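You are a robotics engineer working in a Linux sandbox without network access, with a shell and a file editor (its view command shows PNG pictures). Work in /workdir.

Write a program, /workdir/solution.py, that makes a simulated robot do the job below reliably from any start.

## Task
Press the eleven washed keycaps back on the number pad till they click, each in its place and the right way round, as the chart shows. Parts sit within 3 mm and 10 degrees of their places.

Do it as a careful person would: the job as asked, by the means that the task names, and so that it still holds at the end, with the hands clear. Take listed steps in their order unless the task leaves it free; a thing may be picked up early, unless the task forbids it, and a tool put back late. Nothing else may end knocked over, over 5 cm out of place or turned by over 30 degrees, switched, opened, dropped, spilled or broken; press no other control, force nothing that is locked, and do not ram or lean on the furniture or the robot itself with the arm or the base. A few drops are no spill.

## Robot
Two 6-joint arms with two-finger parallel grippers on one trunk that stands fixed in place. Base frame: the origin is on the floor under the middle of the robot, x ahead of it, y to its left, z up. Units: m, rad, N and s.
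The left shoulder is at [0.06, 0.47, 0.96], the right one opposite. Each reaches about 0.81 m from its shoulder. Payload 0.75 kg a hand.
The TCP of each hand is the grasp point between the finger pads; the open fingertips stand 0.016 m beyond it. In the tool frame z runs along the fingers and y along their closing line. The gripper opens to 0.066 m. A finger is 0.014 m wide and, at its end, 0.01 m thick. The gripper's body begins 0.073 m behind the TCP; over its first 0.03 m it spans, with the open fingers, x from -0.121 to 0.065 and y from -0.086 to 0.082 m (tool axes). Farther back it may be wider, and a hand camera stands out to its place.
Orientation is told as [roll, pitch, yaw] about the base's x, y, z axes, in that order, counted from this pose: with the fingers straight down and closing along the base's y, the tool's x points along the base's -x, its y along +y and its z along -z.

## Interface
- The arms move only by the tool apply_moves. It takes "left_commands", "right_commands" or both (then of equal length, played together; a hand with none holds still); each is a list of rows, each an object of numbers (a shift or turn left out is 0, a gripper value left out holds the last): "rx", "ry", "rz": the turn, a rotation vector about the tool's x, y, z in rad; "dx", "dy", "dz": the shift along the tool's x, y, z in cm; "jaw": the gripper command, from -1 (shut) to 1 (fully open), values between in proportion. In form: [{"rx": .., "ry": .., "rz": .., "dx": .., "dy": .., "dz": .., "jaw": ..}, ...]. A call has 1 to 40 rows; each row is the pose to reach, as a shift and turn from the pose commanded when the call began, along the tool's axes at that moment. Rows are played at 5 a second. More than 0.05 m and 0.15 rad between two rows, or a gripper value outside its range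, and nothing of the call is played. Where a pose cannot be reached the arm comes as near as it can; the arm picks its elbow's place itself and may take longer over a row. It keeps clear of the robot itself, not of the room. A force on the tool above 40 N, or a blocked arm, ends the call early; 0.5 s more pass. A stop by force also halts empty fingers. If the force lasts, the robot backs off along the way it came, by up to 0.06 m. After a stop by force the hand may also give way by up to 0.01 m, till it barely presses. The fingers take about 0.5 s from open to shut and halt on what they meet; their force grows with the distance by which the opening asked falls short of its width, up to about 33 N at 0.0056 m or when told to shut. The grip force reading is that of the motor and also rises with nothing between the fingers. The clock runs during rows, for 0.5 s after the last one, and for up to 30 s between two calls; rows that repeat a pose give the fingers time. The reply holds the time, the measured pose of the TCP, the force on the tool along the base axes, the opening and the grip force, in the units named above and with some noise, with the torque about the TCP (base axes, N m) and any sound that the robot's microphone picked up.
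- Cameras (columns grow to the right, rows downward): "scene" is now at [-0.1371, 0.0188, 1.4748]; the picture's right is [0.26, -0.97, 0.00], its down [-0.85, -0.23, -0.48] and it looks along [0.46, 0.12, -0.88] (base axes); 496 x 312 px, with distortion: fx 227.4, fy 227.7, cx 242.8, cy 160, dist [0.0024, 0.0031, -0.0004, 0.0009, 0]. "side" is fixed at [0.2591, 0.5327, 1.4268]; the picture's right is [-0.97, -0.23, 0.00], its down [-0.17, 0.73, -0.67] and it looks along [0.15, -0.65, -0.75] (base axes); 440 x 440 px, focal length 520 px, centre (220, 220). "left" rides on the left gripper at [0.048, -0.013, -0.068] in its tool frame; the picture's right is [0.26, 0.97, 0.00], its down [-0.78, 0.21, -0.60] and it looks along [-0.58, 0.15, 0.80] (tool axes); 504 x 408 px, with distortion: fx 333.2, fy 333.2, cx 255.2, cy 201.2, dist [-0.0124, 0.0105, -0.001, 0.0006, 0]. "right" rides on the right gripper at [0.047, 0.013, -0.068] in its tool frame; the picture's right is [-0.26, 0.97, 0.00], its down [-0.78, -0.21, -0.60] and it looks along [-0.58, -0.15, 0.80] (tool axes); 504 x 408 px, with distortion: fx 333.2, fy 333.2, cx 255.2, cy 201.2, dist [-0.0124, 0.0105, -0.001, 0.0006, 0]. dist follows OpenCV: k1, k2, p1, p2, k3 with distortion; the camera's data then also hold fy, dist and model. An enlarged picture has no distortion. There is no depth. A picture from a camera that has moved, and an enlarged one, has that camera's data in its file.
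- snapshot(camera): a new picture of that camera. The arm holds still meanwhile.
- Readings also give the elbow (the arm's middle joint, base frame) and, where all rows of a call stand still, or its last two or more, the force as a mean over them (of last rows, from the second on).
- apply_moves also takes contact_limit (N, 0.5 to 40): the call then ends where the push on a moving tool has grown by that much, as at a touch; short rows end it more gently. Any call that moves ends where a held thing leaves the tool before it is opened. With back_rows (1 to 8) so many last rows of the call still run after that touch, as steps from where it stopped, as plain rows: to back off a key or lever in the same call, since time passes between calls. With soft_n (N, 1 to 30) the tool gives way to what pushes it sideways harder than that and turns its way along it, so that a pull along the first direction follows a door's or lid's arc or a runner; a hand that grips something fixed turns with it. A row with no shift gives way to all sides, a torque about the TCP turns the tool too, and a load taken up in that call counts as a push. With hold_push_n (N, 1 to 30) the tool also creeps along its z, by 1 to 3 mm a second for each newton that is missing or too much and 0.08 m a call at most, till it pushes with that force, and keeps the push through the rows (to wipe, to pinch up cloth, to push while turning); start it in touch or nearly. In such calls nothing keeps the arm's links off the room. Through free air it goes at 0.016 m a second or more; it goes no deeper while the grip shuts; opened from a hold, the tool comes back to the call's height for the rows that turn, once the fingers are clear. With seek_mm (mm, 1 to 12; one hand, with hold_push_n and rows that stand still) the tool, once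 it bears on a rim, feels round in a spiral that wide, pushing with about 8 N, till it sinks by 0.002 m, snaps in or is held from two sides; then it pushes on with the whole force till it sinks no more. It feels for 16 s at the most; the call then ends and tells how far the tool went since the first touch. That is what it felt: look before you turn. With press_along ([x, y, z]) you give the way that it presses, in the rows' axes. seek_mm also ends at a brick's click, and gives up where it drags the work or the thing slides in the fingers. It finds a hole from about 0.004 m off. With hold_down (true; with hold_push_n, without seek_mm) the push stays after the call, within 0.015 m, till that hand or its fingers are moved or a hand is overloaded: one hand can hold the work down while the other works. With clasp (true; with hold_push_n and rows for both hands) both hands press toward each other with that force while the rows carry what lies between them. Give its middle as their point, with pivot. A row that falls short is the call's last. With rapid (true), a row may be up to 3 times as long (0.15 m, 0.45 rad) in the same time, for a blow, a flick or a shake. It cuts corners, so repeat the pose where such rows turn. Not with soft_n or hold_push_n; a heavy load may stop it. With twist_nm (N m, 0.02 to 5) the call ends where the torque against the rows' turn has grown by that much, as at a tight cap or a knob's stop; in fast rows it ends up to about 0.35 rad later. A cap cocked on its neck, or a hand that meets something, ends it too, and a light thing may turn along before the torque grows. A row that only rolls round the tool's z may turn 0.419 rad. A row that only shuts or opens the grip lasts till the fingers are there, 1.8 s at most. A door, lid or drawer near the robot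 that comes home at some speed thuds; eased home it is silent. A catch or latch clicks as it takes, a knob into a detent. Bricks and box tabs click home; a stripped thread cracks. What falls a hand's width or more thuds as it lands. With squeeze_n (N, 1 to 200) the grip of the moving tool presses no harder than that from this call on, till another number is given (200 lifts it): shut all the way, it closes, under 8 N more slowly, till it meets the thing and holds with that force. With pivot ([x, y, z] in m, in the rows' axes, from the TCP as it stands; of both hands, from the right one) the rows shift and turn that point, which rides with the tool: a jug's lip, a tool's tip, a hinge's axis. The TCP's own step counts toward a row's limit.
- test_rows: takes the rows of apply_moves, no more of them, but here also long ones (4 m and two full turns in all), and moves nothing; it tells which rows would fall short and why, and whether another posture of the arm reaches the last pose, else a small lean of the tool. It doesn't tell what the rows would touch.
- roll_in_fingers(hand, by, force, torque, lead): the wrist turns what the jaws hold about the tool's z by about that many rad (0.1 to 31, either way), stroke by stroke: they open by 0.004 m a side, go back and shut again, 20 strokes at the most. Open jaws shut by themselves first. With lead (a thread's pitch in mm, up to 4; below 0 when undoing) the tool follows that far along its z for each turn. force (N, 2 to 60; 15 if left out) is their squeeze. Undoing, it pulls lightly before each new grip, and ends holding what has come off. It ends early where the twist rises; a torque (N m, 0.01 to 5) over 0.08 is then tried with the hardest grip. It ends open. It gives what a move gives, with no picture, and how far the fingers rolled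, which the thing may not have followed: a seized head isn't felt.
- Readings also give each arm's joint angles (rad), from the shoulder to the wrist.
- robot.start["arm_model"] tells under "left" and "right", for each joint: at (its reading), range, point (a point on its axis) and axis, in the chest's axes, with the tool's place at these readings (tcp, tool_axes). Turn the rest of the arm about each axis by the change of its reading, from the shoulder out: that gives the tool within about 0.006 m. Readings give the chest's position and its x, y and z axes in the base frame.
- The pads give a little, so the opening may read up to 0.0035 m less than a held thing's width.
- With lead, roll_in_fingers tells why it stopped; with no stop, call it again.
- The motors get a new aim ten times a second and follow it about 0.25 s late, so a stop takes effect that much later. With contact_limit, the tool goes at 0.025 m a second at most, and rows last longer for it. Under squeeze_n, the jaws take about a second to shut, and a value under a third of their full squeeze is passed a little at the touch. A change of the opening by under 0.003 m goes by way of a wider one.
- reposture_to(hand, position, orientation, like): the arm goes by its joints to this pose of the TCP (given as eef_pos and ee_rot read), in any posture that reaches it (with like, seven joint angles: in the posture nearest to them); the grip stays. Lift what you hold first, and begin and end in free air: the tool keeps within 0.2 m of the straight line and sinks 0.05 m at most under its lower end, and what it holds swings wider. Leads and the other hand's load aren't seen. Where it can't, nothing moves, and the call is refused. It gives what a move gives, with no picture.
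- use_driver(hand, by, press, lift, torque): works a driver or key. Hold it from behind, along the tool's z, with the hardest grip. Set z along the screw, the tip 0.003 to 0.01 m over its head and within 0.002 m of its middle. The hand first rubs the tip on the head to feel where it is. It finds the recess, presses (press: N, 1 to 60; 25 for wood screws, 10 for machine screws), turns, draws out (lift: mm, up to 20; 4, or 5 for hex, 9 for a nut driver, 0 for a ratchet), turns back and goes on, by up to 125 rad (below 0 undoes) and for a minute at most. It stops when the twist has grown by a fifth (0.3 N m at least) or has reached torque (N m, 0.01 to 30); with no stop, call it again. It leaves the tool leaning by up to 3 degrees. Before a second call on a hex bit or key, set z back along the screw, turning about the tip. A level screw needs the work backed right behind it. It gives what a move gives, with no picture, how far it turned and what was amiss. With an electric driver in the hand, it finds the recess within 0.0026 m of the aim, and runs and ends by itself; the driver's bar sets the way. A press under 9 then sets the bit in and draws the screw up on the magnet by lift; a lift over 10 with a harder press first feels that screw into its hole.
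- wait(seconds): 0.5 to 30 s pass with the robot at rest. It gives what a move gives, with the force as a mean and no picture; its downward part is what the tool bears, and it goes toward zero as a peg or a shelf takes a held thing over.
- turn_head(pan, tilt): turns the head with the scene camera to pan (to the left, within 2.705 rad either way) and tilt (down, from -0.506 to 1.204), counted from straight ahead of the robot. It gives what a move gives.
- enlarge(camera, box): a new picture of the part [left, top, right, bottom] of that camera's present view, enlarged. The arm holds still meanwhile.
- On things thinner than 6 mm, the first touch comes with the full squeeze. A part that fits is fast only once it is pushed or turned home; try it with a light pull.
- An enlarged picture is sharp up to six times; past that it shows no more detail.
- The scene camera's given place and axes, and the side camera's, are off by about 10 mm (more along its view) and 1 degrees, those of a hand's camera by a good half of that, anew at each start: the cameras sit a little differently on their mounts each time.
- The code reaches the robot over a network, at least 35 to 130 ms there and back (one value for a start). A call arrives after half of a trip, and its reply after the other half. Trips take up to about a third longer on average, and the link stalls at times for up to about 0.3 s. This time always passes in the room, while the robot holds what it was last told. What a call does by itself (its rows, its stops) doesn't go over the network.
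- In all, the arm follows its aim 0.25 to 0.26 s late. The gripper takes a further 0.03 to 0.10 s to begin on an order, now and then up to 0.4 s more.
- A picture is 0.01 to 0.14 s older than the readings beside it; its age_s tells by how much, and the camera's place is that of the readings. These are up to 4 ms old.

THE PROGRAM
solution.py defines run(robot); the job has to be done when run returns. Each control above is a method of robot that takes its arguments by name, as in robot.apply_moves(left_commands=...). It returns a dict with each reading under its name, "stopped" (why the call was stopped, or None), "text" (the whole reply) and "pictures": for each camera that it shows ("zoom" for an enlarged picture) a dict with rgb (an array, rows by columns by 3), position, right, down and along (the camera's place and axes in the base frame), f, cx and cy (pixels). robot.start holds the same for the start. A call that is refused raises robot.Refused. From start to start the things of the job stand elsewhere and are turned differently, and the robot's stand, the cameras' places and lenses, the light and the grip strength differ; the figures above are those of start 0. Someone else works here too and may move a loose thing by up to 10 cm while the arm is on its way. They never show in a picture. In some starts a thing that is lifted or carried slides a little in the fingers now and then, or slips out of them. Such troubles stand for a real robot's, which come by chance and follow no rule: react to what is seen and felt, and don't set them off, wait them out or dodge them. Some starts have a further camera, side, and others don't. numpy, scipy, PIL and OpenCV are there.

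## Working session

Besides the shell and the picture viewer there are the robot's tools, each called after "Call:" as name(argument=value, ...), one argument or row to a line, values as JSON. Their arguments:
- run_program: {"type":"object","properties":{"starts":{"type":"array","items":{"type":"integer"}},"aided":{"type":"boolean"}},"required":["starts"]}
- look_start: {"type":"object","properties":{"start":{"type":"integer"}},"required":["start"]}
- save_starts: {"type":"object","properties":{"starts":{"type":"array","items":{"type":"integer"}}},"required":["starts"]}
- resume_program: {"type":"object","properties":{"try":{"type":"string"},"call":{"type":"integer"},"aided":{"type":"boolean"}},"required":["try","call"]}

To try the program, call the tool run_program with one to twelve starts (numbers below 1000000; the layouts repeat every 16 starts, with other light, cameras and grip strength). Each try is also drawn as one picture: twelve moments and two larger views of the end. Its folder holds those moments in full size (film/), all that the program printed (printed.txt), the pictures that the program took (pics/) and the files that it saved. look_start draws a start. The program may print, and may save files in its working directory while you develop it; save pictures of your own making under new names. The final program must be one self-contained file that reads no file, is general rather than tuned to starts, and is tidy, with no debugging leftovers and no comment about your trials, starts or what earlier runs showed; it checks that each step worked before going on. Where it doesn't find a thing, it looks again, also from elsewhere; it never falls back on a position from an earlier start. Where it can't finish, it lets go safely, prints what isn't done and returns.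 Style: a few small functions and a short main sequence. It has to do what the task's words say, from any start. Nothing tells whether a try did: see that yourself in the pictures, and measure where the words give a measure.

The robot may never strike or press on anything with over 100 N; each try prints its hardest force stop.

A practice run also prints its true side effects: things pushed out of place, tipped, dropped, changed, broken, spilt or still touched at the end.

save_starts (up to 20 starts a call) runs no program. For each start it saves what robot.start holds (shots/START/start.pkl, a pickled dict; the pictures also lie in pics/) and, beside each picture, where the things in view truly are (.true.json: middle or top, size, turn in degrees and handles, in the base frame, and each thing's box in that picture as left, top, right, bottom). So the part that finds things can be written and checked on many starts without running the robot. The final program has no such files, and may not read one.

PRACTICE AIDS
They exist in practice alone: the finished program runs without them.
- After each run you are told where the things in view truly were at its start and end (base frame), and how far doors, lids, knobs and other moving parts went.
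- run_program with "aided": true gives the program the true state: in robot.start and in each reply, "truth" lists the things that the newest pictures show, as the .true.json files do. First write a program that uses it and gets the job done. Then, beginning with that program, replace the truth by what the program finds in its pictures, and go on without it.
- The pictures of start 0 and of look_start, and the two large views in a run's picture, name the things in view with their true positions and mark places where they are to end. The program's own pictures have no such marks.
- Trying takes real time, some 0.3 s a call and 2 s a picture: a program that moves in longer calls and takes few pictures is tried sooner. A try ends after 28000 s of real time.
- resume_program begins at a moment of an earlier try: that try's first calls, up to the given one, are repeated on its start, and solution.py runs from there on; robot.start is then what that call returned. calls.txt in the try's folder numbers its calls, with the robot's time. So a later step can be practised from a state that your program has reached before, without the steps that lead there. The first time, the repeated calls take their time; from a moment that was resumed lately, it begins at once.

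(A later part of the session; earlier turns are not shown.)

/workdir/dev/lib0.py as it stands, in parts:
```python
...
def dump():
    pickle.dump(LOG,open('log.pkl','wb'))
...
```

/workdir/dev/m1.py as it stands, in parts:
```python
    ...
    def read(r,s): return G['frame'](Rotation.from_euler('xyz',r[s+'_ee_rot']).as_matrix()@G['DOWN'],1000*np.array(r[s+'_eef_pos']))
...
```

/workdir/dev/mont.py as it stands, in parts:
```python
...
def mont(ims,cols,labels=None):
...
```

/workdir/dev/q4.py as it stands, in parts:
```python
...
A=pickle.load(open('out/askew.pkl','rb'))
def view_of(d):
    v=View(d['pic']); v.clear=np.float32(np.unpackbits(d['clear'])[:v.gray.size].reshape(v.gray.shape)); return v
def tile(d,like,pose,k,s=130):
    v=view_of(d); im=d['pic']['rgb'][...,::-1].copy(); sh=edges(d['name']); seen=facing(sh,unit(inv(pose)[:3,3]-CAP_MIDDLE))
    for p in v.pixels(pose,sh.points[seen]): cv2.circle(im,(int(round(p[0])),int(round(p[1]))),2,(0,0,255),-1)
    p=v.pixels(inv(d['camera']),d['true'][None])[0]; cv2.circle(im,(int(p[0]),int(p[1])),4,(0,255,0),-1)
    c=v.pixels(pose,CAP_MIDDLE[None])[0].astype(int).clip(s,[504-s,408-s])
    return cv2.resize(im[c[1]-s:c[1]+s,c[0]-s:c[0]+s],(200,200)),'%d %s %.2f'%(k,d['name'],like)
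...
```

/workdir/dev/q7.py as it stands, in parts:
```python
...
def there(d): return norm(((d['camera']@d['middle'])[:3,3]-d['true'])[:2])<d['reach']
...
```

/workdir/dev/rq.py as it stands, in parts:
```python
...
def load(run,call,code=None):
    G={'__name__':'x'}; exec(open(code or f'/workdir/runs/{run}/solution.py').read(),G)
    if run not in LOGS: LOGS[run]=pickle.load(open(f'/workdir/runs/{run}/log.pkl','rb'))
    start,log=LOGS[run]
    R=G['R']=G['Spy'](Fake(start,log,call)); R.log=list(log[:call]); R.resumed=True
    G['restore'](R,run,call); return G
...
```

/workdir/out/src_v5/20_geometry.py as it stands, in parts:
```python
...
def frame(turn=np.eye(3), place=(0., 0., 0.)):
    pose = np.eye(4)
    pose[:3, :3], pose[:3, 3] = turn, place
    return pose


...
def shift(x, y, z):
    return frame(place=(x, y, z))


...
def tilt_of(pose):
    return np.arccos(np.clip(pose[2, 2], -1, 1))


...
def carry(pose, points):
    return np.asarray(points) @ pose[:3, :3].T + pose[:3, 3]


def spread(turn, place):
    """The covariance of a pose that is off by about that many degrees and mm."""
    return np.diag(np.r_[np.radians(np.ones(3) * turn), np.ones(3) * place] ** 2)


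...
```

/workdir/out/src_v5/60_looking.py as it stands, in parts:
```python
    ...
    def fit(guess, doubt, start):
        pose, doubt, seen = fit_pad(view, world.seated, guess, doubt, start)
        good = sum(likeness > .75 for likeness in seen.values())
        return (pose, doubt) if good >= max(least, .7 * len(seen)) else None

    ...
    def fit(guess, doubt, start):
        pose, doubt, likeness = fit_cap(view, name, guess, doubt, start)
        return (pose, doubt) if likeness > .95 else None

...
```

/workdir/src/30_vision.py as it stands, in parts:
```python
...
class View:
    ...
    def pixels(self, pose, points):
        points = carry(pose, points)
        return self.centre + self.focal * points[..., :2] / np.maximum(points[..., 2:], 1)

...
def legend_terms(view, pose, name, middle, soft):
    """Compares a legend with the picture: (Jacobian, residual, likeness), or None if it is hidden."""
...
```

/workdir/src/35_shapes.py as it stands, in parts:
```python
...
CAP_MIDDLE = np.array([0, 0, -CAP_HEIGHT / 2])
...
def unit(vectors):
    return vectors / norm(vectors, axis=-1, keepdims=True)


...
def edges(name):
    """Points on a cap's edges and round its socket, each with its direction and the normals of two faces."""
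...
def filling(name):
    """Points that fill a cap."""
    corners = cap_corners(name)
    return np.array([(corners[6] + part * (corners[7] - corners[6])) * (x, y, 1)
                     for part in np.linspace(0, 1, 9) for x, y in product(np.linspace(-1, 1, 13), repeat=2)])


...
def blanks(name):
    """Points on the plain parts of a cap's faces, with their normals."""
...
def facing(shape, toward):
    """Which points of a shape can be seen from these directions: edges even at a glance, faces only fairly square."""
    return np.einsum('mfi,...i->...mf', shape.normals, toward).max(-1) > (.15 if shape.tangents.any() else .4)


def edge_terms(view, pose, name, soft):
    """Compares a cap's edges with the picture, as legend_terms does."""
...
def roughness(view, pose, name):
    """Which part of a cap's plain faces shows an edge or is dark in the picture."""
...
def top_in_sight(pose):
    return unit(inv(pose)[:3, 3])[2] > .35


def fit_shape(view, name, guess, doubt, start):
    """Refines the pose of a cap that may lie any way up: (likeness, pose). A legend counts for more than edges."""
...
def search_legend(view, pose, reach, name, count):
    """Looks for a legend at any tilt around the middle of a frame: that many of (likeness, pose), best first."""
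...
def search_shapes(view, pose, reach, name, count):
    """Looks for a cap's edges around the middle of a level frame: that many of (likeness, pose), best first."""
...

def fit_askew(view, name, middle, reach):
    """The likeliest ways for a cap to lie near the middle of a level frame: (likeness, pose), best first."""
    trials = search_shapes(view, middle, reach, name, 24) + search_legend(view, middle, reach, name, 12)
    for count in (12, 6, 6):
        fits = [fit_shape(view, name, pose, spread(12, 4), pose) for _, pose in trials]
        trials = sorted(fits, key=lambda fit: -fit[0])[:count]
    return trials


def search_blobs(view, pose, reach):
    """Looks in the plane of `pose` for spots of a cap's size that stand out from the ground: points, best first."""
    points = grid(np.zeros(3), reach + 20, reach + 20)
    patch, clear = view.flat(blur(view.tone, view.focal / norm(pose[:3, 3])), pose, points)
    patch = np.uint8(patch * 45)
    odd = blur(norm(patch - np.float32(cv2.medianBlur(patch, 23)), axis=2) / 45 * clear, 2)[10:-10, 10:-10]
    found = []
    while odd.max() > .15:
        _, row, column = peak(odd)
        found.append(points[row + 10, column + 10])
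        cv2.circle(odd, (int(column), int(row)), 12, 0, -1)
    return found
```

```bash
cd /workdir && cat > dev/q8.py <<'E'
import sys,time; exec(open('dev/q4.py').read().split("if __name__")[0])
O=pickle.load(open('out/askew_new.pkl','rb'))
def heights(d,points,ignore=()):
    tops=np.full(len(points),d['bench'])
    for name,(top,half) in d['blocks'].items():
        if name not in ignore:
            over=(np.abs((points-top[:3,3])@top[:3,:2])<half).all(1); tops[over]=np.maximum(tops[over],top[2,3])
    return points[:,2]-tops
rows=[]
for k,fits in O.items():
    d=A[k]; 
    ok=[f for f in fits if heights(d,carry(d['camera']@f[1],[CAP_MIDDLE]),['pad',d['name']])[0]>1]
    like,pose=ok[0] if ok else (-1,fits[0][1]); W=d['camera']@pose; err=norm(carry(W,CAP_MIDDLE)-d['true']); tl=norm(((d['camera']@d['middle'])[:3,3]-d['true'])[:2])
    h=heights(d,carry(W,filling(d['name'])),['pad',d['name']]); h2=heights(d,carry(W,filling(d['name'])),[d['name']])
    rows.append((k,like,err,tl,np.degrees(tilt_of(W))-d['truth']['tilt'],unit(inv(pose)[:3,3])[2],d['reach'],h.min(),np.mean(h<0),h2.min(),d['result'][0])); d['new']=like,pose
R=np.array(rows); there=R[:,3]<R[:,6]; good=(R[:,2]<10)&(np.abs(R[:,4])<20)
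if __name__=='__main__':
  print('there',there.sum(),'good',(there&good).sum(),'good likeness',np.percentile(R[good&there,1],[0,2,5,10,25,50]))
  for lab,m in (('side',(R[:,5]<.35)&(R[:,5]>-.3)),('top',R[:,5]>=.35),('under',R[:,5]<=-.3)):
    print(lab,'good',np.sort(R[good&m,1])[:14],(good&m).sum(),'\n   false',np.sort(R[(R[:,2]>14)&m,1])[::-1][:24])
    print('   err close',np.percentile(R[good&m&(R[:,6]==8),2],[50,75,90,100]),'inside',np.percentile(R[good&m,8],[50,90,100]),'h2',np.percentile(R[good&m,9],[0,10,50,90,100]))
  print('bad but there'); print(R[there&~(good&(R[:,1]>.7))])
  print('false'); print(R[(R[:,2]>14)&(R[:,1]>.7)])
E
python3 dev/q8.py
```

```text
there 279 good 268 good likeness [0.64 0.68 0.75 0.81 0.88 0.95]
side good [0.64 0.65 0.65 0.66 0.67 0.67 0.68 0.69 0.69 0.72 0.73 0.73 0.74 0.75] 60 
   false [0.9  0.89 0.89 0.89 0.88 0.88 0.87 0.86 0.85 0.85 0.84 0.84 0.83 0.82 0.82 0.82 0.82 0.82 0.81 0.81 0.81 0.8  0.8  0.8 ]
   err close [1.81 3.26 6.52 9.11] inside [0.01 0.14 0.4 ] h2 [-22.7  -11.04  -5.    -0.18   4.39]
top good [0.77 0.97 1.09 1.1  1.1  1.12 1.13 1.13 1.14 1.14 1.14 1.14 1.14 1.14] 82 
   false [ 0.55  0.51 -1.   -1.  ]
   err close [1.5  1.86 2.55 4.74] inside [0.   0.09 0.19] h2 [-15.07 -11.46  -9.27  -0.69   0.83]
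under good [0.72 0.76 0.76 0.78 0.8  0.8  0.8  0.81 0.81 0.81 0.81 0.81 0.81 0.82] 138 
   false [0.77 0.75 0.74 0.74 0.73 0.72 0.7  0.69 0.69 0.68 0.67 0.67 0.66 0.64 0.64 0.62 0.61 0.61 0.61 0.6  0.6  0.6  0.59 0.59]
   err close [1.21 1.63 2.14 8.78] inside [0.   0.08 0.13] h2 [-22.7  -10.1   -2.75   1.09   3.01]
bad but there
[[  25.      0.38    8.61    1.37 -142.23   -0.17    8.     -8.5     0.11   -8.5     0.74]
 [  29.      0.35    9.1     1.42 -146.2    -0.11    8.     -9.21    0.15   -9.21    0.73]
 [ 136.      0.17   13.51   12.27  -66.34   -0.25   16.     -2.33    0.03   -2.33    0.17]
 [ 160.      0.65    2.66    0.69    6.89   -0.12    8.      2.59    0.     -5.97    0.64]
 [ 163.      0.65    1.4     0.77    3.5    -0.2     8.    -10.15    0.02  -10.15    0.65]
 [ 167.      0.69    1.97    0.85    3.24   -0.06    8.     15.28    0.     -7.22    0.69]
 [ 171.      0.68    1.56    0.85    2.1    -0.05    8.     14.2     0.     -8.3     0.68]
 [ 174.      0.69    5.75    0.89   -3.16   -0.1     8.    -11.04    0.04  -11.04    0.69]
 [ 177.      0.66    6.19    0.58    3.58   -0.21    8.     -9.53    0.04   -9.53    0.65]
 [ 181.      0.67    1.7     0.28   -0.62   -0.01    8.     13.46    0.     -9.04    0.67]
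 [ 184.      0.67    1.86    0.75    2.79   -0.22    8.      1.21    0.     -7.8     0.66]
 [ 188.      0.64    1.37    0.69    1.83   -0.05    8.     14.13    0.     -8.37    0.65]
 [ 259.      0.94    2.5     0.81   36.59   -0.15    8.     -0.13    0.01   -0.13    0.94]
 [ 291.      0.74   10.03    1.7    38.96   -0.83    8.    -12.3     0.01  -15.28    0.72]
 [ 471.      0.86   10.      6.66   91.51   -0.38   16.     20.97    0.     -1.53    0.83]
 [ 645.      1.08    4.9     0.58   25.5     0.92    8.     -4.05    0.     -5.94    0.93]
 [ 646.      1.04    3.07    0.54   28.57    0.95    8.     12.34    0.    -10.16    1.07]
 [ 661.      0.54    7.6     4.23   21.88    0.91   16.     -6.71    0.23   -6.71    0.54]
 [ 670.      1.09    6.89    8.18   49.99    0.91   16.     -4.95    0.12   -4.95    1.05]
 [ 671.      1.12    6.86    9.92   54.8     0.88   16.     -2.05    0.02   -2.05    1.1 ]]
false
[[   6.      0.75   93.43   91.24  -87.86    0.05   16.      8.85    0.    -13.65    0.76]
 [  11.      0.86  111.83  118.    -96.6     0.33   16.     -0.82    0.    -23.32    0.86]
 [  35.      0.75  103.59   90.79   39.2     0.26   16.     -8.55    0.2    -8.55    0.85]
 [  38.      0.84  113.68  104.81   48.02    0.18   16.     -5.      0.1    -5.      0.87]
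 [  72.      0.79  114.45  117.14   61.06    0.15   16.     -3.      0.05   -3.      0.75]
 [  73.      0.81  130.13  127.95   74.89   -0.16    8.     -0.51    0.     -0.51    0.81]
 [  74.      0.82  131.82  125.72   70.27   -0.07    8.     -2.2     0.03   -2.2     0.82]
 [  75.      0.75  132.26  127.09   43.18    0.31    8.     -2.89    0.05   -2.89    0.75]
 [  83.      0.75   99.31   90.79   79.96   -0.09   16.     -7.96    0.25   -7.96    0.75]
 [  85.      0.8    98.72   97.64   71.07    0.09    8.      4.66    0.      4.66    0.79]
 [  86.      0.73  101.76   97.69   69.46   -0.12    8.     -6.16    0.23   -6.16    0.73]
 [  87.      0.77  101.68   95.67   66.2     0.15   16.     -5.98    0.16   -5.98    0.77]
 [  89.      0.76  109.09  104.81   75.18    0.02   16.     -5.52    0.14   -5.52    0.76]
 [ 131.      0.82  148.14  146.84 -131.95    0.19   16.     -7.34    0.19   -7.34    0.86]
 [ 209.      0.8   116.46  106.55 -102.02   -0.05   16.     -5.62    0.16   -5.62    0.83]
 [ 213.      0.78  118.53  130.72 -105.26   -0.     16.     -7.48    0.14   -7.48    0.78]
 [ 214.      0.79  118.36  115.06  -94.63    0.17    8.      7.02    0.      7.02    0.87]
 [ 215.      0.85  122.39  113.94  -74.24   -0.      8.      1.5     0.      1.5     0.85]
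 [ 216.      0.82  120.47  118.24  -63.9    -0.08    8.     -2.58    0.05   -2.58    0.83]
 [ 217.      0.71  130.98  122.11  -81.79    0.03   16.      1.17    0.      1.17    0.78]
 [ 218.      0.78  116.75  106.55  -84.61    0.09   16.      0.42    0.      0.42    0.76]
 [ 220.      0.72  130.66  130.72  -81.72    0.03   16.      0.83    0.      0.83    0.78]
 [ 236.      0.72   43.21   42.37 -100.55    0.13   16.     -2.47    0.05   -2.47    0.72]
 [ 247.      0.73   30.59   32.14  -82.55    0.3    16.     -9.69    0.25  -32.19    0.7 ]
 [ 248.      0.74   32.09   28.32  -96.18   -0.35    8.     -8.7     0.19  -31.2     0.74]
 [ 250.      0.77   26.95   27.63   -7.53   -0.99   16.     18.9     0.     -3.6     0.8 ]
 [ 261.      0.81   77.84   56.57   -6.78   -0.04   16.     -5.64    0.27   -5.64    0.81]
 [ 262.      0.77   72.81   60.01  -12.03    0.03   16.    -10.6     0.37  -10.6     0.81]
 [ 266.      0.72   80.17   60.01   -2.19    0.1    16.      4.16    0.      4.16    0.68]
 [ 346.      0.74   78.48   64.96   97.85   -0.06   16.     -8.85    0.33   -8.85    0.75]
 [ 352.      0.74  109.56  105.4   174.67   -0.97   16.    -18.2     0.07  -18.2     0.74]
 [ 363.      0.72   70.22   68.23   -4.86   -0.98   16.    -12.16    0.04  -12.16    0.75]
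 [ 369.      0.79  128.99  130.83  -81.66   -0.06   16.     -7.59    0.36   -7.59    0.79]
 [ 370.      0.8   131.7   126.54 -116.06    0.17    8.      1.01    0.      1.01    0.76]
 [ 371.      0.83  135.84  125.87  -83.25   -0.07    8.     11.23    0.     11.23    0.76]
 [ 372.      0.74  135.67  129.27  -69.58   -0.27    8.     13.04    0.     13.04    0.74]
 [ 380.      0.75   70.75   68.23   -7.44   -0.96   16.    -18.59    0.07  -18.59    0.74]
 [ 414.      0.8    69.44   63.51   98.49   -0.06   16.     -7.71    0.38   -7.71    0.79]
 [ 416.      0.72   84.79   90.23   72.52    0.12   16.      0.33    0.      0.33    0.77]
 [ 434.      0.78   49.18   38.61  -81.49   -0.06   16.     -8.34    0.41   -8.34    0.78]
 [ 435.      0.73   74.26   75.12  -15.66   -0.95   16.     -5.1     0.23   -5.1     0.72]
 [ 480.      0.78  134.47  121.8   111.37   -0.03   16.     -2.42    0.09   -2.42    0.77]
 [ 481.      0.88  133.81  131.43   47.14    0.25    8.     -3.82    0.06   -3.82    0.89]
 [ 482.      0.79  133.88  128.66   65.56    0.03    8.     -2.18    0.01   -2.18    0.79]
 [ 483.      0.8   132.18  130.61   70.45   -0.1     8.     -4.46    0.05   -4.46    0.79]
 [ 484.      0.82  134.38  126.39   41.73    0.24   16.     -8.17    0.2    -8.17    0.83]
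 [ 485.      0.84  135.67  132.33   86.82   -0.07    8.      5.84    0.      5.84    0.94]
 [ 557.      0.73  157.73  148.66   75.15    0.02   16.     -7.44    0.22   -7.44    0.73]
 [ 564.      0.9    42.92   36.04   25.81   -0.07   16.     -5.51    0.09   -5.51    0.86]
 [ 565.      0.88   40.47   39.33   20.27    0.02    8.     -5.84    0.09   -5.84    0.87]
 [ 566.      0.78   38.34   38.29   84.61   -0.09    8.     -7.9     0.37   -7.9     0.93]
 [ 568.      0.85   36.37   38.06    1.      0.24   16.    -10.64    0.33  -10.64    0.82]
 [ 569.      0.72   37.33   36.04   61.86    0.04   16.     -1.74    0.02   -1.74    0.74]
 [ 599.      0.89   43.24   36.04   25.66   -0.08   16.     -4.41    0.06   -4.41    0.86]
 [ 600.      0.89   36.67   39.78    6.05    0.23    8.     -5.73    0.13   -5.73    0.89]
 [ 601.      0.87   39.49   34.89   82.03   -0.07    8.     -6.86    0.27   -6.86    0.88]
 [ 602.      0.72   37.79   35.34   61.75    0.04   16.     -0.33    0.01   -0.33    0.75]
 [ 603.      0.72   37.11   36.04   61.37    0.04   16.     -1.81    0.02   -1.81    0.72]
 [ 633.      0.89   39.48   38.11   26.13   -0.09    8.     -6.74    0.14   -6.74    0.89]
 [ 634.      0.71   40.31   37.99   31.5    -0.08    8.     -0.11    0.     -0.11    0.7 ]
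 [ 635.      0.82   36.36   37.91    0.33    0.24   16.     -9.25    0.25   -9.25    0.83]
 [ 636.      0.78   34.37   35.57    3.21    0.11    8.     -9.52    0.24   -9.52    0.93]
 [ 637.      0.71   36.88   36.08   58.63    0.09   16.     -2.96    0.06   -2.96    0.73]
 [ 715.      0.81   78.99   88.    110.96   -0.05   16.     -6.32    0.33   -6.32    0.8 ]]
```

```bash
cd /workdir && grep -n "" runs/023_start28/loud.txt | sed -n '/#49[0-9]/,$p' | cut -c1-170 | head -90; cat dev/lg.py
```

```text
87: 876 #490 DROP 6 seat
88:advance('6',): dropped
89: 878 #491   ^ T[ 0 -9 -6] t41
90: 881 #494   lies False T[ 0 -9 -6] t41
91: 889 #499   found 6 askew [ 0 -8 -6] t40 T[ 0 -9 -6] t41
92: 889 #499   pinch l cost 7.2 grip 5.9 axis [-1.  0.  0.] yaw 90 lean -30 roll -0 z 0.6
93:advance('6',): stopped in row 3 (left hand): the held thing left the tool; the commanded pose is now the measured one
94: 920 #515   ^ T[ 0 -9 -6] t41
95: 924 #518   lies False T[ 0 -9 -6] t41
96: 931 #522   found 6 askew [ 0 -7 -6] t45 T[ 0 -9 -6] t41
97: 931 #522   pinch r cost 8.2 grip 6.6 axis [1. 0. 0.] yaw -90 lean 23 roll 0 z 0.6
98:advance('6',): the fingers are empty
99: 965 #537   ^ T[ 0 -9 -6] t41
100: 972 #541   lies False T[ 0 -9 -6] t41
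101: 979 #545   found 6 askew [-1 -8 -6] t40 T[ 0 -9 -6] t41
102: 979 #545   pinch r cost 10.8 grip 6.2 axis [-1.  0.  0.] yaw 92 lean -30 roll -0 z 0.6
103:advance('6',): the fingers are empty
104:1007 #558   ^ T[  0 -10  -6] t40
105:1011 #561   lies False T[  0 -10  -6] t40
106:1018 #565   found 6 askew [ 0 -8 -6] t40 T[  0 -10  -6] t40
107:1018 #565   pinch r cost 11.8 grip 6.7 axis [1. 0. 0.] yaw -90 lean 16 roll -0 z 0.6
108:advance('6',): stopped in row 1 (right hand): the held thing left the tool; the commanded pose is now the measured one
109:1042 #577   ^ T[ 2 -9 -6] t43
110:1042 #577   pinch l cost 13.0 grip 5.7 axis [-1. -0. -0.] yaw 90 lean -30 roll 0 z 0.6
111:advance('6',): the fingers are empty
112:1072 #591   ^ T[ 1 -8 -6] t41
113:1076 #594   lies False T[ 1 -8 -6] t41
114:1086 #599   found 6 askew [ 0 -6 -6] t46 T[ 1 -8 -6] t41
115:1086 #599   pinch r cost 14.3 grip 6.6 axis [1. 0. 0.] yaw -90 lean 23 roll -0 z 0.6
116:advance('6',): the fingers are empty
117:1122 #614   ^ T[ 1 -8 -6] t41
118:1129 #618   lies False T[ 1 -8 -6] t41
119:1224 #667   lies False T[ 1 -8 -6] t41
120:1239 #676   found 6 askew [-20 -41   6] t61 T[ 1 -8 -6] t41
121:1239 #676   pinch r cost 6.5 grip 3.1 axis [ 1. -0. -0.] yaw 97 lean -16 roll 11 z 6.9
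122:advance('6',): it is not where it was
123:1258 #685   ^ T[ 1 -8 -6] t41
124:1263 #688   lies False T[ 1 -8 -6] t41
125:1347 #732   lies False T[ 1 -8 -6] t41
126:1355 #737   found 6 askew [-18 -38   5] t47 T[ 1 -8 -6] t41
127:1355 #737   pinch r cost 5.5 grip 2.8 axis [1. 0. 0.] yaw 94 lean -16 roll 6 z 4.6
128:advance('6',): it is not where it was
129:1370 #743   ^ T[ 1 -8 -6] t41
130:1375 #746   lies False T[ 1 -8 -6] t41
131:1454 #790   lies False T[ 1 -8 -6] t41
132:1459 #794   found 6 askew [-19 -41   5] t67 T[ 1 -8 -6] t41
133:1459 #794   pinch r cost 7.5 grip 3.3 axis [-1. -0. -0.] yaw -80 lean 0 roll -17 z 7.7
134:advance('6',): it is not where it was
135:1475 #800   ^ T[ 1 -8 -6] t41
136:1483 #804   lies False T[ 1 -8 -6] t41
137:1503 #815   found 6 askew [ 1 -8 -6] t40 T[ 1 -8 -6] t41
138:1503 #815   pinch l cost 16.4 grip 6.0 axis [-1.  0.  0.] yaw 90 lean -30 roll -0 z 0.6
139:advance('6',): stopped in row 4 (left hand): the held thing left the tool; the commanded pose is now the measured one
140:1537 #833   ^ T[ 3 -6 -5] t29
141:1540 #836   lies False T[ 3 -6 -5] t29
142:1547 #840   found 6 askew [ 3 -5 -5] t30 T[ 3 -6 -5] t29
143:1547 #840   pinch r cost 8.2 grip 3.3 axis [-0.1 -0.9  0.4] yaw 176 lean -23 roll 0 z -3.6
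144:advance('6',): the fingers are empty
145:1585 #858   ^ T[ 1 -9 -6] t46
146:1588 #861   lies False T[ 1 -9 -6] t46
147:1597 #866   found 6 askew [ 1 -8 -5] t46 T[ 1 -9 -6] t46
148:1597 #866 == 8 left cost 0.0 yaw 0 lean 0 roll  at [511. 150.] RELAY
149:1619 #877   held yaw -1 lean -1 roll -1 xy [ 0.4 -0.1] low -8.6 w 16.2 n36
150:1632 #881   let go yaw -1 lean -1 roll -1 xy [ 0.4 -0.1] low -8.6 from xyz [-137.7  -40.5  -16.4] rot [  1.   0. -79.] elbow 1.10 n1
151:1635 #883 == 8 left cost 1.9 yaw 90 lean -30 ro at [497. 144.] 
152:1650 #893   held yaw 91 lean -30 roll -0 xy [-0.  6.] low -8.0 w 15.8 n3
153:1659 #896 DROP 8 seat
154:advance('8',): dropped
155:1660 #897   ^ T[-8 -2 -4] t15
156:1664 #900   lies False T[-8 -2 -4] t15
157:1671 #904   found 8 askew [-10   2  -6] t14 T[-8 -2 -4] t15
158:1671 #904   pinch l cost 7.5 grip 3.8 axis [-1.   0.   0.2] yaw 87 lean -23 roll 0 z -3.6
159:1697 #919   lifted w 15.8 T[-6 -2 12] t9
160:1704 #921   let go yaw 83 lean -22 roll 15 xy [2.2 1.3] low -11.3 from xyz [-86.1  -2.6 -14.1] rot [-13. -10. -48.] elbow 1.04 n8
161:1707 #923 == 8 left cost 3.1 yaw -90 lean 23 ro at [526.  84.] 
162:1726 #934   held yaw -90 lean 22 roll -1 xy [-0.1  5. ] low -7.9 w 16.7 n4
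163:1772 #962   let go yaw -88 lean 19 roll -0 xy [-0.5  4.8] low -8.4 from xyz [-1.   0.5  5.5] rot [ 1. -2. -0.] elbow 0.63 n15
164:1778 #967   lies xyz [ 0.4 -0.3  1.2] rot [-0.  0. -0.] T[ 0 -1 -5] t0
165:advance('8',): the cap does not click
166:1786 #973   ^ T[ 0 -3 -5] t20
167:1788 #976   lies False T[ 0 -3 -5] t20
168:advance('8',): the cap does not lie on its stem
169:1788 #976   ^ T[ 0 -3 -5] t20
170:1796 #980   lies False T[ 0 -3 -5] t20
171:1803 #984   found 8 askew [ 0 -1 -5] t22 T[ 0 -3 -5] t20
172:1803 #984   pinch l cost 5.1 grip 3.3 axis [ 1. -0. -0.] yaw -89 lean 23 roll -0 z -3.6
173:1833 #997   lifted w 15.4 T[-1 -2  9] t20
174:1841 #1000   let go yaw -91 lean 4 roll 0 xy [-0.2  4.8] low -6.1 from xyz [ -34.  -114.1  -15.1] rot [-4. -0. 10.] elbow 1.14 n7
175:1844 #1002 == 8 right cost 2.4 yaw -180 lean -30  at [404.  56.] 
176:advance('8',): it is not where it was
"""lg.py run t0 t1 [out.png]: calls of a run between two times, and a montage of their pictures"""
import sys,pickle,numpy as np,cv2
np.set_printoptions(precision=1,suppress=True,linewidth=200)
run,t0,t1=sys.argv[1],float(sys.argv[2]),float(sys.argv[3])
start,log=pickle.load(open(f'runs/{run}/log.pkl','rb'))
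t=0; ims=[]
for i,(n,k,r) in enumerate(log):
    t=r.get('t',t)
    if not t0<=t<=t1: continue
    if n=='enlarge':
        im=r['pictures']['zoom']['rgb'].copy(); cv2.putText(im,f'{i} t{t:.0f}',(4,18),0,.6,(255,255,0),2); ims.append(im); print(i,'pic',k['camera'],k['box']); continue
    s='left' if 'left_commands' in k or k.get('hand')=='left' else 'right'
    print(i,'%.1f'%t,n[:5],s[0],len(k.get(s+'_commands',[])),np.array(r[s+'_eef_pos'])*1e3,np.degrees(r[s+'_ee_rot']),'F',np.array(r[s+'_ft_force']),'w %.1f'%(1e3*r[s+'_width']),r[s+'_finger_force'],r['stopped'] or '',[l for l in r['text'].split('\n') if l.startswith('heard')] or '')
if len(sys.argv)>4 and ims:
    ims=ims[:12]; c=min(len(ims),4 if len(ims)>6 else 3); h,w=ims[0].shape[:2]
    ims=[cv2.resize(im,(w,h)) for im in ims]; ims+= [ims[0]*0]*(-len(ims)%c)
    cv2.imwrite(sys.argv[4],np.vstack([np.hstack(ims[i:i+c]) for i in range(0,len(ims),c)])[...,::-1])
```

```bash
cd /workdir && python3 dev/lg.py 023_start28 889 1043 | grep -v pic | cut -c1-200 | awk '{print}' | head -70
```

```text
496 889.4 apply r 14 [489.6 -31.7 820. ] [ -0.4 -17.9  95.2] F [ 7.2  5.8 -0.3] w 65.8 0.0  
499 896.4 apply r 20 [ 295.  -401.7 1007.9] [ 0.9 -2.8  1.7] F [3.7 1.1 2.4] w 65.8 0.1  
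500 897.7 apply r 4 [ 284.1 -420.8 1017.5] [ 0.3 -2.9 -3.4] F [-1.4 -0.3  1. ] w 65.8 0.1  
501 902.5 apply l 20 [463.   25.9 845.2] [ -2.3 -25.4  -4. ] F [-3.8  6.9  1.1] w 36.9 0.0  
502 904.0 apply l 5 [483.1 -16.2 827.2] [ -4.4 -27.9  -4.8] F [0.3 0.3 0. ] w 36.9 0.0  
505 908.2 apply l 7 [484.7 -14.1 805.6] [ -4.  -27.8  -4.4] F [-3.3  4.6 -0.6] w 27.0 0.1  
508 912.6 apply l 7 [485.4 -15.6 793.5] [ -4.3 -28.2  -4.4] F [ 2.3 -4.2 -0.2] w 27.0 0.1  
509 914.5 apply l 7 [485.4 -16.5 785.1] [ -4.5 -28.2  -4.4] F [ 3.2 -6.1 -1.4] w 27.0 0.0  
510 916.3 apply l 1 [484.9 -15.6 784.9] [ -4.3 -28.1  -4.4] F [ 2.2 -3.9  0.8] w 13.6 3.0  
511 917.1 apply l 1 [484.9 -15.6 785. ] [ -4.4 -28.1  -4.4] F [ 2.9 -3.6  0.6] w 13.7 3.5  
512 918.2 apply l 6 [484.1 -15.3 787.9] [ -4.1 -27.8  -4.8] F [-3.   3.9  1.4] w 6.5 0.1 stopped in row 3 (left hand): the held thing left the tool; the commanded pose is now the measured one 
513 919.8 apply l 5 [487.4 -19.7 817.6] [ -5.5 -29.   -4.3] F [ 2.2 -2.2 -1.9] w 0.0 1.5  
514 920.5 repos l 0 [486.9 -19.6 817.4] [ -5.5 -28.9  -4.2] F [ 2.2 -3.1 -0.6] w 0.0 1.8  
515 923.8 apply l 13 [466.7  26.5 875.2] [ -4.3 -18.  -43.4] F [-3.1  3.6 -1.4] w 65.7 0.0  
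519 931.2 apply l 15 [455.  -20.8 818.7] [ -3.6 -25.7   7.1] F [-5.2  7.9  0.6] w 65.7 0.0  
522 939.4 apply l 20 [ 299.7  371.1 1007.1] [-2.5 -3.2  3.7] F [ 2.7 -1.3  0.1] w 65.7 0.0  
523 941.0 apply l 5 [ 282.1  412.4 1024.6] [-4.3 -1.8  2.8] F [ 0.2  0.6 -0.3] w 65.7 0.1  
524 945.7 apply r 20 [ 432.2 -113.4  869.9] [-11.5  14.4 123.8] F [-4.4 -4.9  0.5] w 37.6 0.1  
525 948.1 apply r 9 [481.7 -15.  826.6] [ -2.6  23.2 166.4] F [-7.6 -8.5  0.8] w 37.6 0.1  
528 952.4 apply r 7 [483.  -17.4 804.5] [ -2.6  23.  166.1] F [-3.2 -3.7 -0.4] w 26.4 0.1  
531 956.3 apply r 7 [483.7 -14.8 793.3] [ -2.9  23.3 166.3] F [ 1.6  3.4 -1. ] w 26.4 0.0  
532 958.3 apply r 7 [483.1 -17.  783.8] [ -2.2  23.  166.3] F [-4.5 -5.7  0.4] w 26.4 0.0  
533 960.3 apply r 7 [483.7 -14.4 785.3] [ -2.9  23.2 166.2] F [ 0.5  1.3 -1.1] w 26.4 0.1  
534 962.5 apply r 1 [484.5 -14.9 785.1] [ -2.9  23.6 166.5] F [5.1 8.2 2.1] w 0.0 4.6  
535 963.2 apply r 1 [484.6 -14.8 785.2] [ -3.   23.6 166.5] F [5.7 8.7 1.2] w 0.0 4.0  
536 965.2 apply r 7 [484.6 -14.6 799.5] [ -3.   23.6 166.7] F [ 5.8  7.7 -1.6] w 0.0 3.6  
537 970.1 apply r 20 [468.6 -41.8 863.2] [ -5.6 -17.5  57.4] F [ 7.2  6.4 -0.9] w 65.9 0.0  
538 971.7 apply r 5 [466.1 -45.9 869.6] [  0.3 -18.7  43.1] F [-0.8 -0.6 -0.7] w 65.9 0.0  
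542 979.1 apply r 14 [492.2 -35.8 822.8] [ -0.8 -17.6  95.1] F [-1.6 -1.3 -0.1] w 65.9 0.1  
545 987.5 apply r 20 [482.6 -13.5 822.9] [ -0.1 -28.7  -5.6] F [ 7.  10.5 -2.5] w 37.7 0.0  
546 988.8 apply r 4 [482.8 -14.1 823.3] [  2.3 -30.6 -11.6] F [-1.2 -1.  -0.1] w 37.7 0.0  
549 993.2 apply r 7 [483.8 -14.  804.7] [  2.7 -30.8 -11.6] F [-0.8 -1.  -0.8] w 27.6 0.1  
552 998.1 apply r 7 [484.1 -15.6 792.3] [  2.1 -30.5 -11.5] F [-4.4 -4.2 -0.3] w 27.6 0.0  
553 1000.1 apply r 7 [486.2 -14.6 786.6] [  2.4 -30.7 -11.5] F [-1.7 -4.  -0.3] w 27.6 0.1  
554 1002.1 apply r 7 [486.7 -13.9 786.9] [  2.6 -30.8 -11.5] F [ 0.1 -0.7 -1.3] w 27.6 0.1  
555 1004.2 apply r 1 [488.  -16.4 787. ] [  2.3 -30.7 -11.7] F [-3.3 -5.7 -0.2] w 0.0 0.1  
556 1005.0 apply r 1 [488.1 -16.3 787.1] [  2.3 -30.7 -11.7] F [-3.2 -4.8 -0.3] w 0.0 0.0  
557 1007.0 apply r 7 [488.4 -16.  802.6] [  2.1 -30.7 -11.5] F [ 1.8  1.4 -0.5] w 0.0 0.1  
558 1011.2 apply r 17 [484.4 -28.7 879.2] [-0.7 -7.7 43.5] F [3.1 2.7 0.4] w 66.0 0.1  
562 1017.8 apply r 13 [492.  -33.5 816.4] [ -0.8 -17.5  95.1] F [ 7.5  6.  -1.8] w 66.0 0.0  
565 1024.8 apply r 16 [483.8 -10.1 823.1] [ -2.   16.5 166.9] F [-2.4 -1.7 -1.2] w 36.1 0.0  
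568 1029.0 apply r 7 [484.3 -11.2 799.7] [ -2.1  16.5 167. ] F [ 6.9 10.3 -0.9] w 26.5 0.0  
571 1032.5 apply r 7 [485.4 -13.3 791.3] [ -1.8  16.4 166.9] F [-4.5 -7.4 -0.1] w 26.5 0.1  
572 1034.6 apply r 7 [486.6 -11.2 788.2] [ -2.4  16.6 166.4] F [-6.5 -8.4  1.1] w 26.5 0.1  
573 1036.6 apply r 7 [485.8 -11.7 783.9] [ -2.2  16.8 166.7] F [-2.6 -2.3  0.9] w 26.5 0.0  
574 1039.2 apply r 1 [485.8  -9.7 786.9] [ -2.6  17.  166.8] F [-0.8 -1.6  0.8] w 0.0 0.0 stopped in row 1 (right hand): the held thing left the tool; the commanded pose is now the measured one 
575 1040.8 apply r 5 [487.7  -4.2 815.1] [ -4.3  17.3 166.6] F [ 7.1  7.  -0.5] w 0.0 0.1  
576 1041.5 repos r 0 [487.7  -3.5 812.5] [ -4.6  17.3 166.7] F [ 5.8  7.7 -0.1] w 0.0 0.0  
```

```bash
cd /workdir && python3 - <<'E'
p='src/35_shapes.py'; s=open(p).read()
a=s.index('def fit_askew'); b=s.index('def search_blobs')
s=s[:a]+'''def fit_askew(view, name, middle, reach, favour, starts=()):
    """The likeliest way for a cap to lie near the middle of a level frame: (likeness + favour(pose), pose)."""
    trials = search_shapes(view, middle, reach, name, 24) + search_legend(view, middle, reach, name, 12)
    trials += [(0, start) for start in starts]
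    for count in (12, 5, 1):
        fits = []
        for _, pose in trials:
            ray = carry(pose, CAP_MIDDLE)
            guess = shift(*ray * (middle[:3, 3] @ middle[:3, 2] / (ray @ middle[:3, 2]) - 1)) @ pose
            likeness, pose = fit_shape(view, name, guess, spread(12, 4), pose)
            fits.append((likeness + favour(pose), pose))
        trials = sorted(fits, key=lambda fit: -fit[0])[:count]
    return trials[0]


'''+s[b:]
open(p,'w').write(s)
E
cat > dev/q7.py <<'E'
import sys,time; exec(open('dev/q4.py').read().split("if __name__")[0])
from multiprocessing import Pool
cv2.setNumThreads(1)
def there(d): return norm(((d['camera']@d['middle'])[:3,3]-d['true'])[:2])<d['reach']
K=[k for k,d in enumerate(A) if there(d)]
def f(k):
    d=A[k]; return k,[fit_askew(view_of(d),d['name'],d['middle'],d['reach'],lambda p:0,d['starts'])]
t=time.time()
with Pool(2) as p: out=dict(p.map(f,K,4))
pickle.dump(out,open('out/askew_new.pkl','wb')); print(len(K),time.time()-t)
E
OMP_NUM_THREADS=1 OPENBLAS_NUM_THREADS=1 python3 dev/q7.py;  python3 dev/q8.py
```

```text
279 183.31833291053772
there 279 good 267 good likeness [0.64 0.69 0.75 0.82 0.88 0.95]
side good [0.64 0.64 0.66 0.67 0.68 0.68 0.69 0.69 0.69 0.72 0.73 0.73 0.74 0.75] 59 
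   false [-1. -1.]
   err close [1.87 3.3  4.4  5.36] inside [0.01 0.13 0.21] h2 [-22.76 -11.66  -4.93   0.36   2.94]
top good [0.97 1.09 1.1  1.12 1.13 1.13 1.14 1.14 1.14 1.14 1.14 1.14 1.14 1.15] 77 
   false []
   err close [1.41 1.81 2.09 4.56] inside [0.   0.08 0.11] h2 [-15.07 -10.73  -9.3   -0.6    0.82]
under good [0.73 0.76 0.78 0.8  0.8  0.8  0.8  0.81 0.81 0.81 0.81 0.81 0.82 0.83] 131 
   false []
   err close [1.15 1.63 2.28 8.1 ] inside [0.   0.08 0.11] h2 [-22.71  -9.76  -1.18   1.11   2.71]
bad but there
[[  21.     -1.     20.54    1.13 -145.21   -0.08    8.    -14.34    0.44  -14.34    0.73]
 [  25.     -1.     25.6     1.37 -146.85   -0.09    8.    -15.8     0.58  -15.8     0.74]
 [ 136.      0.17   13.51   12.27  -66.34   -0.25   16.     -2.33    0.03   -2.33    0.17]
 [ 160.      0.64    2.15    0.69    6.07   -0.1     8.      3.03    0.     -6.63    0.64]
 [ 163.      0.68    3.34    0.77   -5.19   -0.05    8.    -11.95    0.02  -11.95    0.65]
 [ 167.      0.69    1.81    0.85    2.4    -0.05    8.     14.94    0.     -7.56    0.69]
 [ 171.      0.68    1.67    0.85    2.01   -0.04    8.     14.11    0.     -8.39    0.68]
 [ 174.      0.69    5.32    0.89   -3.02   -0.1     8.    -11.59    0.04  -11.59    0.69]
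 [ 177.      0.66    5.36    0.58    3.26   -0.2     8.    -12.6     0.07  -12.6     0.65]
 [ 181.      0.67    1.52    0.28   -0.51   -0.01    8.     13.55    0.     -8.95    0.67]
 [ 184.      0.69    3.82    0.75    2.31   -0.22    8.      0.14    0.    -10.45    0.66]
 [ 188.      0.64    2.53    0.69    4.72   -0.1     8.      3.18    0.     -6.58    0.65]
 [ 259.      0.94    2.53    0.81   36.34   -0.15    8.     -0.21    0.01   -0.21    0.94]
 [ 291.      0.72    8.99    1.7    42.2    -0.85    8.    -10.78    0.    -13.19    0.72]
 [ 424.      0.96    5.2     8.97  -50.11   -0.92   16.     -2.83    0.02   -2.83    0.99]
 [ 471.      0.87    6.      6.66   41.56   -0.27   16.      8.67    0.    -13.83    0.83]
 [ 645.      1.08    4.81    0.58   25.47    0.92    8.     -4.2     0.     -6.1     0.93]
 [ 646.      1.05    3.08    0.54   28.55    0.95    8.     12.3     0.    -10.2     1.07]
 [ 661.      0.53    7.41    4.23   25.34    0.89   16.     -4.11    0.05   -4.11    0.54]
 [ 670.      1.08    7.29    8.18   50.07    0.91   16.     -5.83    0.16   -5.83    1.05]
 [ 671.      1.1     7.37    9.92   48.99    0.92   16.     -6.79    0.21   -6.79    1.1 ]]
false
[]
```

```bash
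cd /workdir && cat > dev/q9.py <<'E'
import sys; K=[int(a) for a in sys.argv[1:]]; exec(open('dev/q4.py').read().split("if __name__")[0])
O=pickle.load(open('out/askew_new.pkl','rb'))
T=[tile(A[k],*O[k][0],k) for k in K]
for k in K: print(k,A[k]['name'],A[k]['truth']['tilt'],np.degrees(tilt_of(A[k]['camera']@O[k][0][1])).round(),len(A[k]['starts']))
cv2.imwrite('out/m.png',mont([cv2.resize(t[0],(300,300)) for t in T],5,[t[1] for t in T]))
E
python3 dev/q9.py 21 25 259 291 424 471 645 646 670 671
```

```text
21 0 180 35.0 1
25 0 180 33.0 1
259 0 100 136.0 1
291 4 112 154.0 1
424 9 180 130.0 0
471 0 41 83.0 0
645 6 29 54.0 1
646 6 29 58.0 1
670 2 0 50.0 0
671 2 0 49.0 0
```

View /workdir/out/m.png

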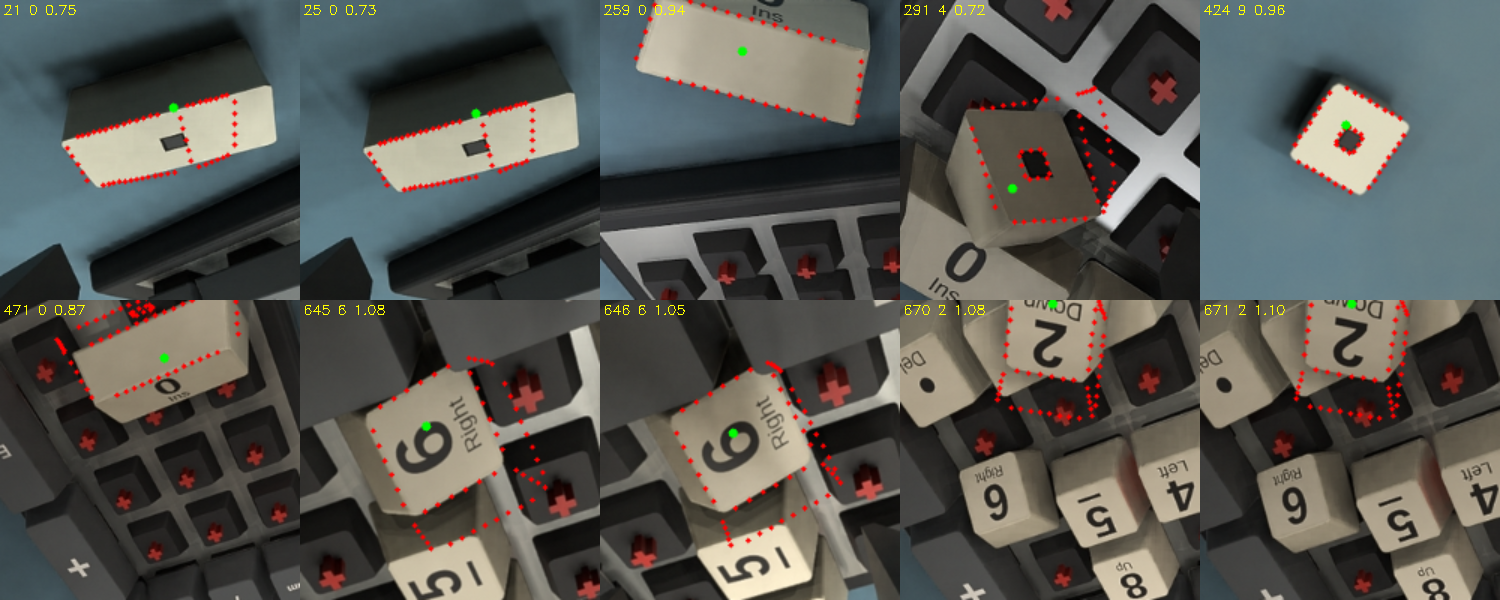

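```bash
cd /workdir && cat > dev/q10.py <<'E'
import sys; K=[int(a) for a in sys.argv[1:]]; exec(open('dev/q4.py').read().split("if __name__")[0])
O=pickle.load(open('out/askew_new.pkl','rb'))
def mirrored(pose,face):
    ray=unit(carry(pose,face)); return shift(*carry(pose,face))@frame((np.eye(3)-2*np.outer(ray,ray))@pose[:3,:3]@np.diag([1,1,-1]))@shift(*-face)
ims=[];labs=[]
for k in K:
    d=A[k]; v=view_of(d); name=d['name']; p0=O[k][0][1]
    face=np.zeros(3) if top_in_sight(p0) else 2*CAP_MIDDLE
    for p in (p0,mirrored(p0,face)):
        for _ in range(2): like,p=fit_shape(v,name,p,spread(12,4),p)
        t=legend_terms(v,p,name,np.zeros(3),.2); e=edge_terms(v,p,name,.2)
        print(k,'%.2f leg %.3f edge %.2f rough %.2f tilt %.0f (%d) err %.1f'%(like,t[2] if t else -1,e[2] if e else -1,roughness(v,p,name),np.degrees(tilt_of(d['camera']@p)),d['truth']['tilt'],norm(carry(d['camera']@p,CAP_MIDDLE)-d['true'])))
        im=d['pic']['rgb'][...,::-1].copy()
        for sh,col in ((edges(name),(0,0,255)),(blanks(name),(255,0,0))):
            for q in v.pixels(p,sh.points[facing(sh,unit(inv(p)[:3,3]-CAP_MIDDLE))]): cv2.circle(im,(int(round(q[0])),int(round(q[1]))),2,col,-1)
        s=110; c=v.pixels(p,CAP_MIDDLE[None])[0].astype(int).clip(s,[504-s,408-s]); ims.append(im[c[1]-s:c[1]+s,c[0]-s:c[0]+s]); labs.append('%d %.2f'%(k,like))
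cv2.imwrite('out/m.png',mont(ims,6,labs))
E
python3 dev/q10.py 527 503 291 424 645 646 670 671 717
```

```text
527 1.16 leg 0.995 edge 0.82 rough 0.39 tilt 40 (41) err 1.7
527 1.11 leg 0.993 edge 0.76 rough 0.65 tilt 46 (41) err 5.3
503 1.16 leg 0.995 edge 0.84 rough 0.73 tilt 40 (41) err 1.5
503 1.11 leg 0.994 edge 0.72 rough 0.66 tilt 47 (41) err 4.6
291 0.47 leg 0.000 edge 0.82 rough 0.32 tilt 151 (112) err 10.0
291 0.71 leg 0.000 edge 0.96 rough 0.25 tilt 112 (112) err 0.9
424 0.96 leg 0.000 edge 0.97 rough 0.00 tilt 130 (180) err 5.3
424 0.98 leg 0.000 edge 0.90 rough 0.00 tilt 179 (180) err 1.5
645 1.08 leg 0.988 edge 0.75 rough 0.73 tilt 54 (29) err 4.9
645 1.07 leg 0.990 edge 0.70 rough 0.45 tilt 28 (29) err 0.8
646 1.01 leg 0.980 edge 0.71 rough 0.75 tilt 58 (29) err 3.1
646 1.00 leg 0.976 edge 0.73 rough 0.49 tilt 27 (29) err 1.9
670 1.09 leg 0.984 edge 0.81 rough 0.63 tilt 50 (0) err 6.9
670 0.75 leg 0.995 edge -1.00 rough 0.00 tilt 1 (0) err 1.9
671 1.11 leg 0.987 edge 0.82 rough 0.64 tilt 50 (0) err 6.5
671 0.76 leg 0.996 edge -1.00 rough 0.00 tilt 1 (0) err 2.0
717 1.22 leg 0.997 edge 0.92 rough 0.00 tilt 6 (0) err 0.7
717 1.22 leg 0.997 edge 0.92 rough 0.00 tilt 6 (0) err 0.7
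```

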